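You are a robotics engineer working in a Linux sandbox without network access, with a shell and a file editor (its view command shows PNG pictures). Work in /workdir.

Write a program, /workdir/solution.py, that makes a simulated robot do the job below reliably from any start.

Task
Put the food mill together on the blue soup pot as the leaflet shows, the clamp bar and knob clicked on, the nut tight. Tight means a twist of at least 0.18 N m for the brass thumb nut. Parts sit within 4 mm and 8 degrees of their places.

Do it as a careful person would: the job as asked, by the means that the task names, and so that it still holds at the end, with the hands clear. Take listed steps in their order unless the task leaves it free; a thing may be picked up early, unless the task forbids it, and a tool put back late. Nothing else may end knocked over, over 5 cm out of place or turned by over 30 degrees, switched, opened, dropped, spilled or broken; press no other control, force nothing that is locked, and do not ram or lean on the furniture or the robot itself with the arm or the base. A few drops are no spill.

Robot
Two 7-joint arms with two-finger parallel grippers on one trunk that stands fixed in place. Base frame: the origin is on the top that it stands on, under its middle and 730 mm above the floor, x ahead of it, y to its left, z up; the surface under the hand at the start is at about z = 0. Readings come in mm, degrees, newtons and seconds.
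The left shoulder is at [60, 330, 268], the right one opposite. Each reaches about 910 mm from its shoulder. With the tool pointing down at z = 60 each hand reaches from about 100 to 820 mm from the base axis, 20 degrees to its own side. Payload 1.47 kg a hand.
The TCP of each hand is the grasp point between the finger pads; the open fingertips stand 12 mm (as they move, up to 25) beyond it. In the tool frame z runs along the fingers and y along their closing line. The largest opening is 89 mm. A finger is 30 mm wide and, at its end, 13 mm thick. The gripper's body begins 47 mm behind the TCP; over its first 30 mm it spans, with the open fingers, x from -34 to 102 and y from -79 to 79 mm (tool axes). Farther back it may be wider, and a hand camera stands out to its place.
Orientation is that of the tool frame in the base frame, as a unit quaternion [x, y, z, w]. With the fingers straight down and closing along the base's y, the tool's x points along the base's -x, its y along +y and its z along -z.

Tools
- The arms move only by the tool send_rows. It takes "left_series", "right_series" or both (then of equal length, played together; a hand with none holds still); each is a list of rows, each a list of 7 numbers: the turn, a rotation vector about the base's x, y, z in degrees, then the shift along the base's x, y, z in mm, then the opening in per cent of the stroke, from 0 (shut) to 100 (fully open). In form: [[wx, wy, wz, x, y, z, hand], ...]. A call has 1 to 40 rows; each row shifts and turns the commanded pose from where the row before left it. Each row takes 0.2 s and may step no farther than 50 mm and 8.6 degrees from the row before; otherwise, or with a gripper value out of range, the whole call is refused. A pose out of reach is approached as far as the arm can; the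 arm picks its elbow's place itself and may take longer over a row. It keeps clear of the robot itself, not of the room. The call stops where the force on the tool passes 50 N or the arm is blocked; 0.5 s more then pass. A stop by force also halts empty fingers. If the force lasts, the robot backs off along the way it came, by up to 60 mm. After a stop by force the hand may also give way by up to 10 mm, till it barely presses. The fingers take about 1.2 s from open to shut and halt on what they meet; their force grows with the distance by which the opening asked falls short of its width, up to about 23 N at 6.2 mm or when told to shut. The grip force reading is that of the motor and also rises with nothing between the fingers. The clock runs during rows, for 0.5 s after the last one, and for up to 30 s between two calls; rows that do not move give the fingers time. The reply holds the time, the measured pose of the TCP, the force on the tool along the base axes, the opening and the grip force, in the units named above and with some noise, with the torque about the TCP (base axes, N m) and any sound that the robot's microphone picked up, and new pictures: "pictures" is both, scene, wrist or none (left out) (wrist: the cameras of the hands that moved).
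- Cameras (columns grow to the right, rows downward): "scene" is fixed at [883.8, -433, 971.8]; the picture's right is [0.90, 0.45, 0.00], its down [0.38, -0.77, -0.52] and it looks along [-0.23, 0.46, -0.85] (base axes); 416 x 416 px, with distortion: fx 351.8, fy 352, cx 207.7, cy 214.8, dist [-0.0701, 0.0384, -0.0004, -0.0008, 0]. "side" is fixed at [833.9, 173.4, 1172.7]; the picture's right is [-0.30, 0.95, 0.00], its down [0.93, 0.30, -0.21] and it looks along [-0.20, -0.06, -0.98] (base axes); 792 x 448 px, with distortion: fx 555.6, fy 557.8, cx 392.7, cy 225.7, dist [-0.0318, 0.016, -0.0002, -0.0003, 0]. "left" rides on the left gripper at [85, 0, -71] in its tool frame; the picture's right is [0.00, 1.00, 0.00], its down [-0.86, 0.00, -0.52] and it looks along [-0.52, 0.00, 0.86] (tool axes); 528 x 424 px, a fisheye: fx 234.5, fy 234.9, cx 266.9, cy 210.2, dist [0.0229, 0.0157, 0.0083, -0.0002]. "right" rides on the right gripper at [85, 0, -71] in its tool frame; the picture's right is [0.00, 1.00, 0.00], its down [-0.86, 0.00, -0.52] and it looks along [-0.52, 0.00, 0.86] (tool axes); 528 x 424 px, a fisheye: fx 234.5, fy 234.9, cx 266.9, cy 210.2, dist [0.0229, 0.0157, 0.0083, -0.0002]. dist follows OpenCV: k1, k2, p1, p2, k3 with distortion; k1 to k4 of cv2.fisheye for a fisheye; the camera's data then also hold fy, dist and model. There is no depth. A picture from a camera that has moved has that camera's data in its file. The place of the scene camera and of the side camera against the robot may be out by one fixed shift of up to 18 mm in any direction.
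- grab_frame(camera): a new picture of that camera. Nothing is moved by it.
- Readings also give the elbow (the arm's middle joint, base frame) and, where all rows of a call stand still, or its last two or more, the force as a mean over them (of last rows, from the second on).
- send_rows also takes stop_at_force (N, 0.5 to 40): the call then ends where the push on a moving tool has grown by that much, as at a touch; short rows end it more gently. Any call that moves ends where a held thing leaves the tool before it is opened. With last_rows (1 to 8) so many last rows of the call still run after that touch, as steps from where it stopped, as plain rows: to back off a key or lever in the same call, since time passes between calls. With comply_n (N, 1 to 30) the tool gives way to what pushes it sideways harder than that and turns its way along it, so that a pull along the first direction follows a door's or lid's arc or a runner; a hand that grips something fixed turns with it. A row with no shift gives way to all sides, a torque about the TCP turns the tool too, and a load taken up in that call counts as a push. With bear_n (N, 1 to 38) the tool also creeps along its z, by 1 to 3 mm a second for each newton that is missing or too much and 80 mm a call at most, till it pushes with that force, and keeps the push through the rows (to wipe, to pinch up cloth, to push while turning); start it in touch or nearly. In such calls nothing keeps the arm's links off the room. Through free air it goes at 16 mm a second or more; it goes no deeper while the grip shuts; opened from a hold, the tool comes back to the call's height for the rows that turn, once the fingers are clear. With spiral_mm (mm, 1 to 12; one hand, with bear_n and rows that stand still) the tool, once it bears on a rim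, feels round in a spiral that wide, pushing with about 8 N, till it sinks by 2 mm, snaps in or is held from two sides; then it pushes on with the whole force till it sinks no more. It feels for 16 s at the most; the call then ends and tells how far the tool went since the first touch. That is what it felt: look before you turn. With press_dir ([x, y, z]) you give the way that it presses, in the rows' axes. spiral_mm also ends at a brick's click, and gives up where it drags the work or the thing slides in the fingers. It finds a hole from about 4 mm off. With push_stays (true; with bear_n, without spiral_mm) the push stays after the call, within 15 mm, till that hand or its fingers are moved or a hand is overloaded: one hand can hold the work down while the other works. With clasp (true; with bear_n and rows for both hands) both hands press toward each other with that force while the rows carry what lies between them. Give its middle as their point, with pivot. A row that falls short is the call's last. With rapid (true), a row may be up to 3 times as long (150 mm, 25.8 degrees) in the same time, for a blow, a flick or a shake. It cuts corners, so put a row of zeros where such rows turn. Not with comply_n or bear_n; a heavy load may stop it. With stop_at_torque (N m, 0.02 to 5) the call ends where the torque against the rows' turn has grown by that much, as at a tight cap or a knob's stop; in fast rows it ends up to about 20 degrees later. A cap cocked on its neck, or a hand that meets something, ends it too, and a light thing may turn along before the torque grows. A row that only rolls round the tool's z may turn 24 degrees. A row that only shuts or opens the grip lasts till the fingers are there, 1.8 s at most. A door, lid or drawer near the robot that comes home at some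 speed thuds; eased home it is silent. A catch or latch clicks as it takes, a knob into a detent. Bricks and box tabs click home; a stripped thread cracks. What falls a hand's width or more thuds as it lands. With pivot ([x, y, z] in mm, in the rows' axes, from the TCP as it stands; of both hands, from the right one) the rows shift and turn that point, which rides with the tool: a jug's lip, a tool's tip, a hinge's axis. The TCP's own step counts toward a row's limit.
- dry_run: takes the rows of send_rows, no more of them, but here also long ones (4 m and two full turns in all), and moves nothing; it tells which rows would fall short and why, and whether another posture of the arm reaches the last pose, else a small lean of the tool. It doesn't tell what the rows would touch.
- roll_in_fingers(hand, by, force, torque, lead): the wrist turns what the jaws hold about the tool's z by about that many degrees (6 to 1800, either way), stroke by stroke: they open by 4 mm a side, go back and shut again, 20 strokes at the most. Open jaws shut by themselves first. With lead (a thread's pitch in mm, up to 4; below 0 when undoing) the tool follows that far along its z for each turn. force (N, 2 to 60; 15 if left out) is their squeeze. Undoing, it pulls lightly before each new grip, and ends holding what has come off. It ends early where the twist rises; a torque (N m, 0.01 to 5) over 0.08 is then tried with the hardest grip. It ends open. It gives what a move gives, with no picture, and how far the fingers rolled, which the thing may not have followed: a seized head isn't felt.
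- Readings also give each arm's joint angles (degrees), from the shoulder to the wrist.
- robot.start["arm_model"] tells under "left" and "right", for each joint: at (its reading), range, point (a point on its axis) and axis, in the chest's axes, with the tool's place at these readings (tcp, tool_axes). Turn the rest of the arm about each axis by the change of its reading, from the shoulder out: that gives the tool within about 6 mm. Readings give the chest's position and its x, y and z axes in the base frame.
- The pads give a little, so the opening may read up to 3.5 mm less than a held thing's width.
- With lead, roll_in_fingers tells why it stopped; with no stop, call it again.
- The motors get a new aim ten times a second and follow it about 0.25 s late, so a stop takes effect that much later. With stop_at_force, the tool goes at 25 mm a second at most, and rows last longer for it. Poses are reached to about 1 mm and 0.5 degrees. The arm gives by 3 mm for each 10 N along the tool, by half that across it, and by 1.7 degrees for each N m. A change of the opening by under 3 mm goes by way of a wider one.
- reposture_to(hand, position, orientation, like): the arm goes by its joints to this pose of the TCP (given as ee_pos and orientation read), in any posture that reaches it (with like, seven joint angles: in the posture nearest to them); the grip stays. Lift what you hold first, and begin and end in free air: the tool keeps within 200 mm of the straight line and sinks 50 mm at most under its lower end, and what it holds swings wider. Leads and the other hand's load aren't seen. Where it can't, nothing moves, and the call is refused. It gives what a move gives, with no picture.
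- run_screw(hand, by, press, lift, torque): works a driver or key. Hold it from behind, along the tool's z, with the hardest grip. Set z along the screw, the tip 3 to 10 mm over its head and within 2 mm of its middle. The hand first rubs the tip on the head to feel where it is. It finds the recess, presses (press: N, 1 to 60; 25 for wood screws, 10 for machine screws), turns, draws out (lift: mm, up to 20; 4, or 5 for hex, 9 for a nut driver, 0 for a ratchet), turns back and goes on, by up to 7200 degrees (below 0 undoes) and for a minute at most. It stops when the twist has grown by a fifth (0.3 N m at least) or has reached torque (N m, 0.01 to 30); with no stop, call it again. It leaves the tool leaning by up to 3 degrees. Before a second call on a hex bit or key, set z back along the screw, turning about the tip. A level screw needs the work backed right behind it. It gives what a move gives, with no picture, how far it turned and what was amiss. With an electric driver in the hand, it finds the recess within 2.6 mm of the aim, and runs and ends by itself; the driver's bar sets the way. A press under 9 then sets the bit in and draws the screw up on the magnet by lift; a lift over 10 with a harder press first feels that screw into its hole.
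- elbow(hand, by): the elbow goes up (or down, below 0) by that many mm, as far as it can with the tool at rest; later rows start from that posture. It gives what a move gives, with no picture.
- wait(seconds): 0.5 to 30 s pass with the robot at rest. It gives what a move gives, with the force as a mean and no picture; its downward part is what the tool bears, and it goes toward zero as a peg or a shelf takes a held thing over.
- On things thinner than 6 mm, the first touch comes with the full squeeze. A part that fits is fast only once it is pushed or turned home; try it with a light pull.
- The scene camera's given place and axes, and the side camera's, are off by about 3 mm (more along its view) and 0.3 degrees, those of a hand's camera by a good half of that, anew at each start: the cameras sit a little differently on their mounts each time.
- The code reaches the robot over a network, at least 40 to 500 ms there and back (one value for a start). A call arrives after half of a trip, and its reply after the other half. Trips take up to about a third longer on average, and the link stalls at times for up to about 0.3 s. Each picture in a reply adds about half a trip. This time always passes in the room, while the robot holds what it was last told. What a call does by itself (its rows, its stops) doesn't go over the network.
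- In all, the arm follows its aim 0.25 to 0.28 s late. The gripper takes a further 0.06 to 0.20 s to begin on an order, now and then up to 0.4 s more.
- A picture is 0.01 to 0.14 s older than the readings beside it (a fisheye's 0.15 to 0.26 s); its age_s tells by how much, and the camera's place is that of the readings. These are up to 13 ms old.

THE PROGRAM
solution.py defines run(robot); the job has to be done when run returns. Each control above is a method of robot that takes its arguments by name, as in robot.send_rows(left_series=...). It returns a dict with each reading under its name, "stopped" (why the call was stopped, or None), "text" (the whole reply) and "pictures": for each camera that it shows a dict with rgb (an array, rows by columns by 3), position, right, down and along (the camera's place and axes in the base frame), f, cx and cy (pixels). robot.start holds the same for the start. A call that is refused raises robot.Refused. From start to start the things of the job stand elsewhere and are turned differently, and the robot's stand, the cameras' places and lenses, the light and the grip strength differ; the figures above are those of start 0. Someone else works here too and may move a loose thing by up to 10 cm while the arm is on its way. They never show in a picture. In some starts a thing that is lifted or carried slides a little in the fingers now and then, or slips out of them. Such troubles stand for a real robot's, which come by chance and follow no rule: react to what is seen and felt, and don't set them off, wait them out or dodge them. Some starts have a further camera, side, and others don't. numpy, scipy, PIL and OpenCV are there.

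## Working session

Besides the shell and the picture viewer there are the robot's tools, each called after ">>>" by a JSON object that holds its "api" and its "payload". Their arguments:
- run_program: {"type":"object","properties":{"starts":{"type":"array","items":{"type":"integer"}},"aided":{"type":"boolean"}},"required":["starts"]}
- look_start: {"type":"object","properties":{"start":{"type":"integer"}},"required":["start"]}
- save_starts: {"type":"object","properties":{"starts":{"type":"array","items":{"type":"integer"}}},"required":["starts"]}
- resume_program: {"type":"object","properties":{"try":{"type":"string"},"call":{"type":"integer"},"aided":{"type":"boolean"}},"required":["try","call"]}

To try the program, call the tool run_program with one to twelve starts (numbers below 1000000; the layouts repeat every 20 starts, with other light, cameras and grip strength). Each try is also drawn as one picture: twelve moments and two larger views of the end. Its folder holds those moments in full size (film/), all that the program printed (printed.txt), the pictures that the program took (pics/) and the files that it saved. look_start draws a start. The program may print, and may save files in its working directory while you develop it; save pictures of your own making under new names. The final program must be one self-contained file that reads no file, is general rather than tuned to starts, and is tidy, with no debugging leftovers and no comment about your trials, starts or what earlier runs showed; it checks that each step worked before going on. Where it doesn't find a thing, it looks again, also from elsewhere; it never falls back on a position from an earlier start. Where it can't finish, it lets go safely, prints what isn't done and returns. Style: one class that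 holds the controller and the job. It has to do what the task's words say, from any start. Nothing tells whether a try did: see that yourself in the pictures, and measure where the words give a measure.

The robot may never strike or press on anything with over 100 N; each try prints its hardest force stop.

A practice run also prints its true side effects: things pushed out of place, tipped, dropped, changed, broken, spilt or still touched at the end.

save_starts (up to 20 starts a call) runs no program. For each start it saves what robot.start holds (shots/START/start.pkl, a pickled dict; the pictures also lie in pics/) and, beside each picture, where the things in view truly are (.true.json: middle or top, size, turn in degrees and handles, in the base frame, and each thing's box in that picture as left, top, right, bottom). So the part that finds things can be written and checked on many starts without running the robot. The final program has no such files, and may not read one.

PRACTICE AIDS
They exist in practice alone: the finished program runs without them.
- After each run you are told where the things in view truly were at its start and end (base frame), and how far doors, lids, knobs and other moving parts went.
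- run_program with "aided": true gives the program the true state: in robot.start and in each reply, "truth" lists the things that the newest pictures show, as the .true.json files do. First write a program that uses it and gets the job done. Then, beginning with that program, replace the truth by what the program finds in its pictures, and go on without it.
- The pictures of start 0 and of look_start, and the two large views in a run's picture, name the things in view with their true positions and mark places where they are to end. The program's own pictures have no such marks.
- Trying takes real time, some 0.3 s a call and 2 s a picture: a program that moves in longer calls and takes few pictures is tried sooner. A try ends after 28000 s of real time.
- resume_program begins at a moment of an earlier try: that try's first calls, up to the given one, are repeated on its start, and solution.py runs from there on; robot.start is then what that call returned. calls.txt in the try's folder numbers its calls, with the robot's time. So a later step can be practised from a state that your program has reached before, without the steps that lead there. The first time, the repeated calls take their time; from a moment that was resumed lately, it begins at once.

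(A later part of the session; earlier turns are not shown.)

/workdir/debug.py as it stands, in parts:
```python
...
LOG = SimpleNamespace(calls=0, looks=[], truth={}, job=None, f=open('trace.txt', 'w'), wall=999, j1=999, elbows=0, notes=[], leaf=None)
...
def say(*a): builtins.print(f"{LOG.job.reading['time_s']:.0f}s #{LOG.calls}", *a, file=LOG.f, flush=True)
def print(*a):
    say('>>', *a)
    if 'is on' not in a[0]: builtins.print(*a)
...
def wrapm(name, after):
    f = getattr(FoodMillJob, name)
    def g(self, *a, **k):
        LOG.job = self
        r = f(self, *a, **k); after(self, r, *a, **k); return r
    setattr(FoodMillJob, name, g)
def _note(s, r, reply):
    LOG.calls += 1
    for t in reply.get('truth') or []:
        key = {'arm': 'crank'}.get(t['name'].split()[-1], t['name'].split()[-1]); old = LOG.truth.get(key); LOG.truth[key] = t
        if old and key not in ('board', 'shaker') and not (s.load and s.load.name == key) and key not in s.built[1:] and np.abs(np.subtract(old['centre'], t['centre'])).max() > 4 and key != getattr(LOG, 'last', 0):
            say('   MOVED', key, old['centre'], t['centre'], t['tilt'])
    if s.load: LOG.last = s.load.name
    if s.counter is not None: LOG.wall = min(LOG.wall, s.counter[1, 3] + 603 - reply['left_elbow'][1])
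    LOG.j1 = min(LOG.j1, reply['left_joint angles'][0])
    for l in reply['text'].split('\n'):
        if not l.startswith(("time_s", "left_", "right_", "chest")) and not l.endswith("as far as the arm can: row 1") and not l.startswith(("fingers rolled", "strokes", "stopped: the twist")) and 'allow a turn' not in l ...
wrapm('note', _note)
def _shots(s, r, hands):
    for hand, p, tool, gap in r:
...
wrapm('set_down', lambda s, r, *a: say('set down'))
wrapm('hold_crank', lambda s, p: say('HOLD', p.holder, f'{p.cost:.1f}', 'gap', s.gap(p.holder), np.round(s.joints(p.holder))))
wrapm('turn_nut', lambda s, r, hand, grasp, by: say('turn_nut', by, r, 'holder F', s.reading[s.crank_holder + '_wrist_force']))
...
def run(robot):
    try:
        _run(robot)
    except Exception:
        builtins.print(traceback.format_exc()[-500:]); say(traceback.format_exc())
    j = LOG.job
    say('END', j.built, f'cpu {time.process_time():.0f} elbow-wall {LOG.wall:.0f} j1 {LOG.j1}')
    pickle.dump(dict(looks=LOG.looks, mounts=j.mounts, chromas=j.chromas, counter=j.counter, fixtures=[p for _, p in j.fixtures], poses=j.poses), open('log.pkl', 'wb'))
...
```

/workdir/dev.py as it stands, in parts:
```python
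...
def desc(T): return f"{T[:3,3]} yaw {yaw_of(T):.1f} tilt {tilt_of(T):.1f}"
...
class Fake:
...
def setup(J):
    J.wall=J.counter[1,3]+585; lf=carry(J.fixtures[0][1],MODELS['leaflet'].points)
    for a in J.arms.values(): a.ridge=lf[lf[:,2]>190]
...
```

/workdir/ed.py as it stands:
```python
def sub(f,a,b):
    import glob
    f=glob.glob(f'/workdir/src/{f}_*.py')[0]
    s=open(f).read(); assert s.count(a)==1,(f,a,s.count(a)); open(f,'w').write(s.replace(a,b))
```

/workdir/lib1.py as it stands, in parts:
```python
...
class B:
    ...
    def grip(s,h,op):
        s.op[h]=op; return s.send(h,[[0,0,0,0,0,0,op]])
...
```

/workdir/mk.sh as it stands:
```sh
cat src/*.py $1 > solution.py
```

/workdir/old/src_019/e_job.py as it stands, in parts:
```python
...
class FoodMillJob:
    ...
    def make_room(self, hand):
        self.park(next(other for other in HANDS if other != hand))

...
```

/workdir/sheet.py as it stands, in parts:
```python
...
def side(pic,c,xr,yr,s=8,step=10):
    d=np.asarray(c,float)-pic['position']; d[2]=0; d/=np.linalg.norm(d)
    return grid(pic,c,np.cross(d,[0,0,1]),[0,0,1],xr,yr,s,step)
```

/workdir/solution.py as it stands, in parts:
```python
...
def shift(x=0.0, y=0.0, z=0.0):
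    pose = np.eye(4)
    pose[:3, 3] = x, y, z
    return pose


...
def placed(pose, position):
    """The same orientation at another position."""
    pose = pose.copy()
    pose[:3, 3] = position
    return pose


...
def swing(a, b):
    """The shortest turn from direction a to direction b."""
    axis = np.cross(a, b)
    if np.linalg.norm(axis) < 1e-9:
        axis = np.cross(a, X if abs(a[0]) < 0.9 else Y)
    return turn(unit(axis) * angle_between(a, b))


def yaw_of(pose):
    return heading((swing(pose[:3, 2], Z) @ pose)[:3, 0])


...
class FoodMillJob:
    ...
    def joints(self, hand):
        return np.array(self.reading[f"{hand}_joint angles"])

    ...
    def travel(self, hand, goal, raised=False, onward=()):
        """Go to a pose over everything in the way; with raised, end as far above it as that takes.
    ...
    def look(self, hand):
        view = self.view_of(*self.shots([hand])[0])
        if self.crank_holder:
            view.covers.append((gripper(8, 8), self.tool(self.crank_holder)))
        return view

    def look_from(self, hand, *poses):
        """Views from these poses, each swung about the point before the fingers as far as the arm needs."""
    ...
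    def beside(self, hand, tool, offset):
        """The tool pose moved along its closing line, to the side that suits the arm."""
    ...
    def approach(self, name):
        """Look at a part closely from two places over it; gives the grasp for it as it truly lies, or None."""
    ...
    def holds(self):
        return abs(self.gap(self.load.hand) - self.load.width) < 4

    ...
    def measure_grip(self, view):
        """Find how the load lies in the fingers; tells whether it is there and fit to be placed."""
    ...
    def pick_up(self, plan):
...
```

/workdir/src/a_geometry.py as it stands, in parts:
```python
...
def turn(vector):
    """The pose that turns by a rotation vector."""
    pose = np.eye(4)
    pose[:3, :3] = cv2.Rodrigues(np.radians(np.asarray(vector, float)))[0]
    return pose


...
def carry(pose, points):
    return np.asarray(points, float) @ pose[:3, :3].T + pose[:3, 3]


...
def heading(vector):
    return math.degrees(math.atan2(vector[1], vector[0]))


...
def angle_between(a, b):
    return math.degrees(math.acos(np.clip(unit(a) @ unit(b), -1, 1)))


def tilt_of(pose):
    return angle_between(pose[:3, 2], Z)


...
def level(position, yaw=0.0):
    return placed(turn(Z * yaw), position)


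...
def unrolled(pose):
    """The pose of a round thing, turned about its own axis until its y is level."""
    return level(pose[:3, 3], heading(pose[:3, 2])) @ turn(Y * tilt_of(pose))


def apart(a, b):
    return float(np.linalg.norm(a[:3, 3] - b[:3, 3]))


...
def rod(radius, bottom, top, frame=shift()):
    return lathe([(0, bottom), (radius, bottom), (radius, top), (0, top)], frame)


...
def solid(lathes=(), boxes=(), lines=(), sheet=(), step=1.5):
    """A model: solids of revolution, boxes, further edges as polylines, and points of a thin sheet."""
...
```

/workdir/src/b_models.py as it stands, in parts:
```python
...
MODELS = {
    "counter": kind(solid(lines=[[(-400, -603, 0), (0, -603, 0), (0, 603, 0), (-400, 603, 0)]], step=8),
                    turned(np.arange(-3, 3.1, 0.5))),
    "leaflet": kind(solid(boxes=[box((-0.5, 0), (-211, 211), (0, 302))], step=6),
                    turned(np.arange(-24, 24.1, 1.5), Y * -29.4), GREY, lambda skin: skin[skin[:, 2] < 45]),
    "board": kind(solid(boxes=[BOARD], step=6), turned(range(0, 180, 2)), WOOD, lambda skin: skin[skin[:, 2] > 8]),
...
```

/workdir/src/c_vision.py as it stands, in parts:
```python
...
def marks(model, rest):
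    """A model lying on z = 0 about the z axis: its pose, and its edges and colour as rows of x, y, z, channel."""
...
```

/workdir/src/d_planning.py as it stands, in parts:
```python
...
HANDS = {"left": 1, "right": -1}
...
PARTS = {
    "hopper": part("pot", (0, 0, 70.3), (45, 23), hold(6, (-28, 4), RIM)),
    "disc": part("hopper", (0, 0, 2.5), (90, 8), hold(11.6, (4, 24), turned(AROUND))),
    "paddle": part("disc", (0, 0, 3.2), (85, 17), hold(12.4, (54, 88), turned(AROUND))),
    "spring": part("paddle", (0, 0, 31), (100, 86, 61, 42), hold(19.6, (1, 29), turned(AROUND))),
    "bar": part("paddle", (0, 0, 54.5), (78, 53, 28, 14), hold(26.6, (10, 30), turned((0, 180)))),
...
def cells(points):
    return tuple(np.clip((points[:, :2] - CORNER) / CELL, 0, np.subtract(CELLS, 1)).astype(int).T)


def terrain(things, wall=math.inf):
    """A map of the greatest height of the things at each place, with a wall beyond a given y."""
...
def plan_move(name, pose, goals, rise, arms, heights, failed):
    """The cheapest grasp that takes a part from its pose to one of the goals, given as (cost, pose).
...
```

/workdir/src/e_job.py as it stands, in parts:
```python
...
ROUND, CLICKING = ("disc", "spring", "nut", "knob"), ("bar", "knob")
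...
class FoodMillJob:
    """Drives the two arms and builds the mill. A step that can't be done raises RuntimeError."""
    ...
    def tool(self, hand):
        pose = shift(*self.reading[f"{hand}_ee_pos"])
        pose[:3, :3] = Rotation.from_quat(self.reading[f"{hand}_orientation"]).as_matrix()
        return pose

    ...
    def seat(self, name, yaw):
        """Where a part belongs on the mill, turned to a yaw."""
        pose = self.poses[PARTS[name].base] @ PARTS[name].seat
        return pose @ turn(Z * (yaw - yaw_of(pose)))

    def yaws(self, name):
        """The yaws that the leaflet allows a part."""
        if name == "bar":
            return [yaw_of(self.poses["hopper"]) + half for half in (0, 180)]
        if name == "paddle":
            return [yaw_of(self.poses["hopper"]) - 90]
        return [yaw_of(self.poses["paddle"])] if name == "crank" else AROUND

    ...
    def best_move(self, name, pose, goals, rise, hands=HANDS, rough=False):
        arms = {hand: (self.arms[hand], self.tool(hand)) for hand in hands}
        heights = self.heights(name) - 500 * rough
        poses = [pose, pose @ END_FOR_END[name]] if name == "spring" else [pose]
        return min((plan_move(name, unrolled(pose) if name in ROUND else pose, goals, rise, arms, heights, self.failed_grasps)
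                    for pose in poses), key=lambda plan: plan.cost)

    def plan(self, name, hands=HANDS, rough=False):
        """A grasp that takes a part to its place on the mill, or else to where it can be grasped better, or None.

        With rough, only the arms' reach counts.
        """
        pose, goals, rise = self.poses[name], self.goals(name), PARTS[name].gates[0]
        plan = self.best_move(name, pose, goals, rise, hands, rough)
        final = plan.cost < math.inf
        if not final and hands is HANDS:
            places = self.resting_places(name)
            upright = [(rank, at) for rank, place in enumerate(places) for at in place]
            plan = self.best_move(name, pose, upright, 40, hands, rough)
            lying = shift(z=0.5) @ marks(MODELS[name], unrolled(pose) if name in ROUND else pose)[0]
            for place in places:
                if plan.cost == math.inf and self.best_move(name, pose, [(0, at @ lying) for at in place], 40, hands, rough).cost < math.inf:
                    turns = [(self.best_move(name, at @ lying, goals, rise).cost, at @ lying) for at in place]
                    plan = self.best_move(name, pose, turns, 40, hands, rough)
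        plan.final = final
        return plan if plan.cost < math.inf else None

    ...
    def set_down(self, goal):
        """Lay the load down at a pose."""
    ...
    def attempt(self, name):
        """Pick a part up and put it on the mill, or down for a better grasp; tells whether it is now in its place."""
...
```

View /workdir/v/a.png

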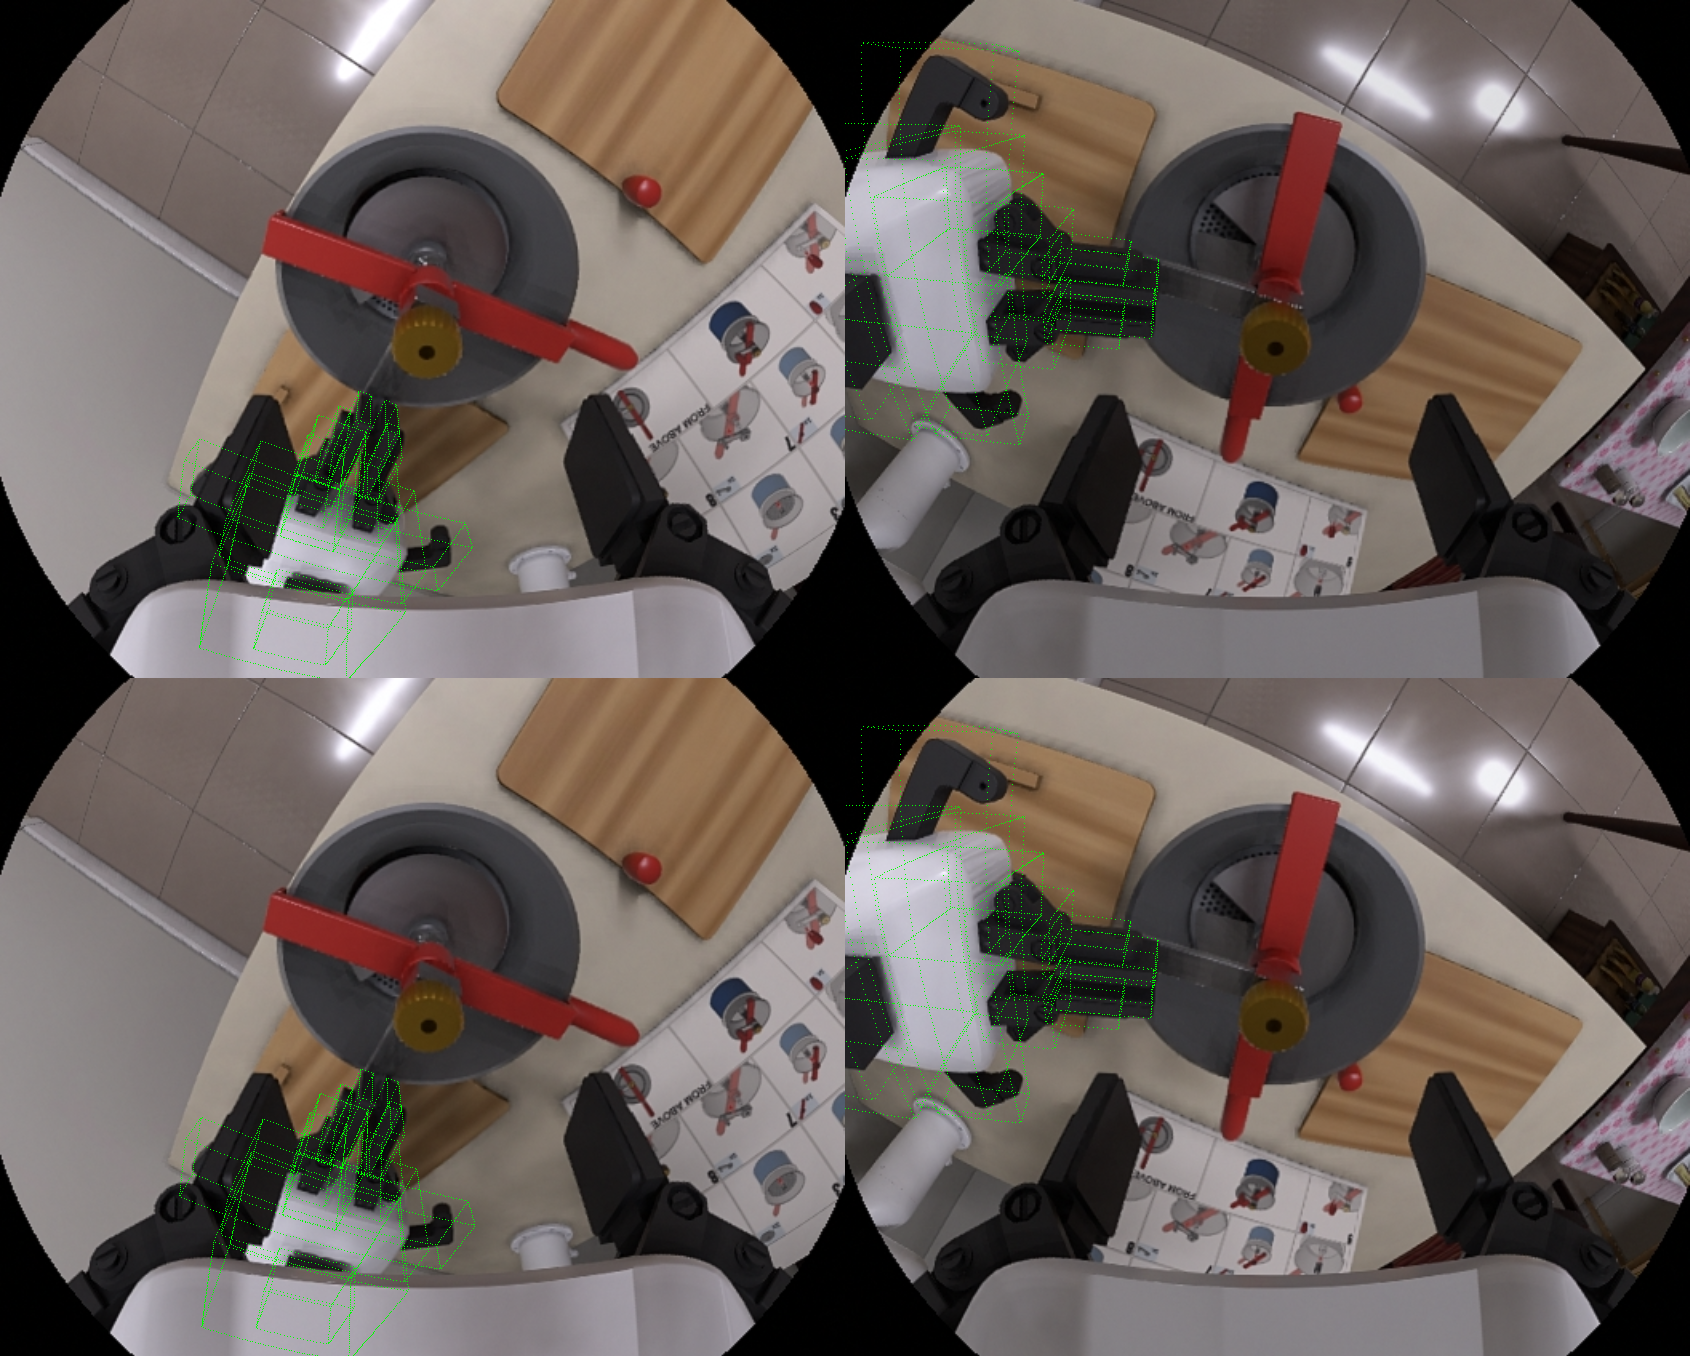

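```bash
cd /workdir && cat > t32.py <<'E'
from dev import *
s=int(sys.argv[1]); name=sys.argv[2]; hy=float(sys.argv[3])
J=FoodMillJob(Fake(s)); J.counter,J.fixtures,P=pickle.load(open(f'worlds/{s}.pkl','rb')); setup(J)
J.poses={'pot':P['pot']}; J.built=['pot']
for n in PARTS:
    if n==name: break
    J.poses[n]=J.seat(n,hy if n=='hopper' else J.yaws(n)[0]); J.built.append(n)
print(P['pot'][:3,3])
H=J.heights
for r in (110,125,140):
    row=[]
    for b in range(0,360,45):
        J.poses[name]=level(carry(P['pot'],turn(Z*b)[:3,0]*r))
        J.poses[name][2,3]=terrain(J.fixtures)[cells(J.poses[name][None,:3,3])][0]
        res='--'; t0=time.time()
        if J.poses[name][2,3]<10:
          for sh in (0,4,8):
            k=sh+1
            J.heights=lambda *w: cv2.erode(H(*w),cv2.getStructuringElement(cv2.MORPH_ELLIPSE,(k,k)))
            pl=J.plan(name)
            if pl: res=f"s{sh}p{angle_between(pl.grip[:3,2],-Z):.0f}{'' if pl.final else 'R'}"; break
          else: res='NONE'
        row.append(f'{b}:{res}({time.time()-t0:.0f})')
    print(r,' '.join(row),flush=True)
E
(OMP_NUM_THREADS=1 timeout 550 python3 t32.py 19 nut -165 > /tmp/a.txt &  OMP_NUM_THREADS=1 timeout 550 python3 t32.py 10 knob 180 > /tmp/b.txt; wait); cat /tmp/a.txt /tmp/b.txt
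```

```text
[506.01  31.15   0.  ]
110 0:s8p20(33) 45:s0p32(2) 90:s0p32(2) 135:s0p32(3) 180:NONE(43) 225:s4p32(17) 270:s0p32(3) 315:s0p32(2)
125 0:s0p10(3) 45:s0p20(2) 90:s4p20(21) 135:s0p20(3) 180:NONE(67) 225:s0p32(4) 270:s0p20(4) 315:s0p20(3)
140 0:s0p10(3) 45:s0p0(1) 90:s0p0(2) 135:s0p10(3) 180:NONE(58) 225:s0p10(3) 270:s0p0(2) 315:s0p10(3)
[629.06 -40.78   0.  ]
110 0:NONE(34) 45:s0p32(2) 90:s0p20(2) 135:s0p20(2) 180:NONE(82) 225:s0p20(2) 270:s0p20(2) 315:s0p32(2)
125 0:NONE(38) 45:s0p20(2) 90:s0p20(5) 135:s0p20(6) 180:NONE(111) 225:s0p20(3) 270:s0p20(2) 315:s0p20(2)
140 0:NONE(22) 45:s0p20(1) 90:s0p10(1) 135:s0p10(2) 180:NONE(101) 225:s0p10(1) 270:s0p10(1) 315:s0p20(1)
```

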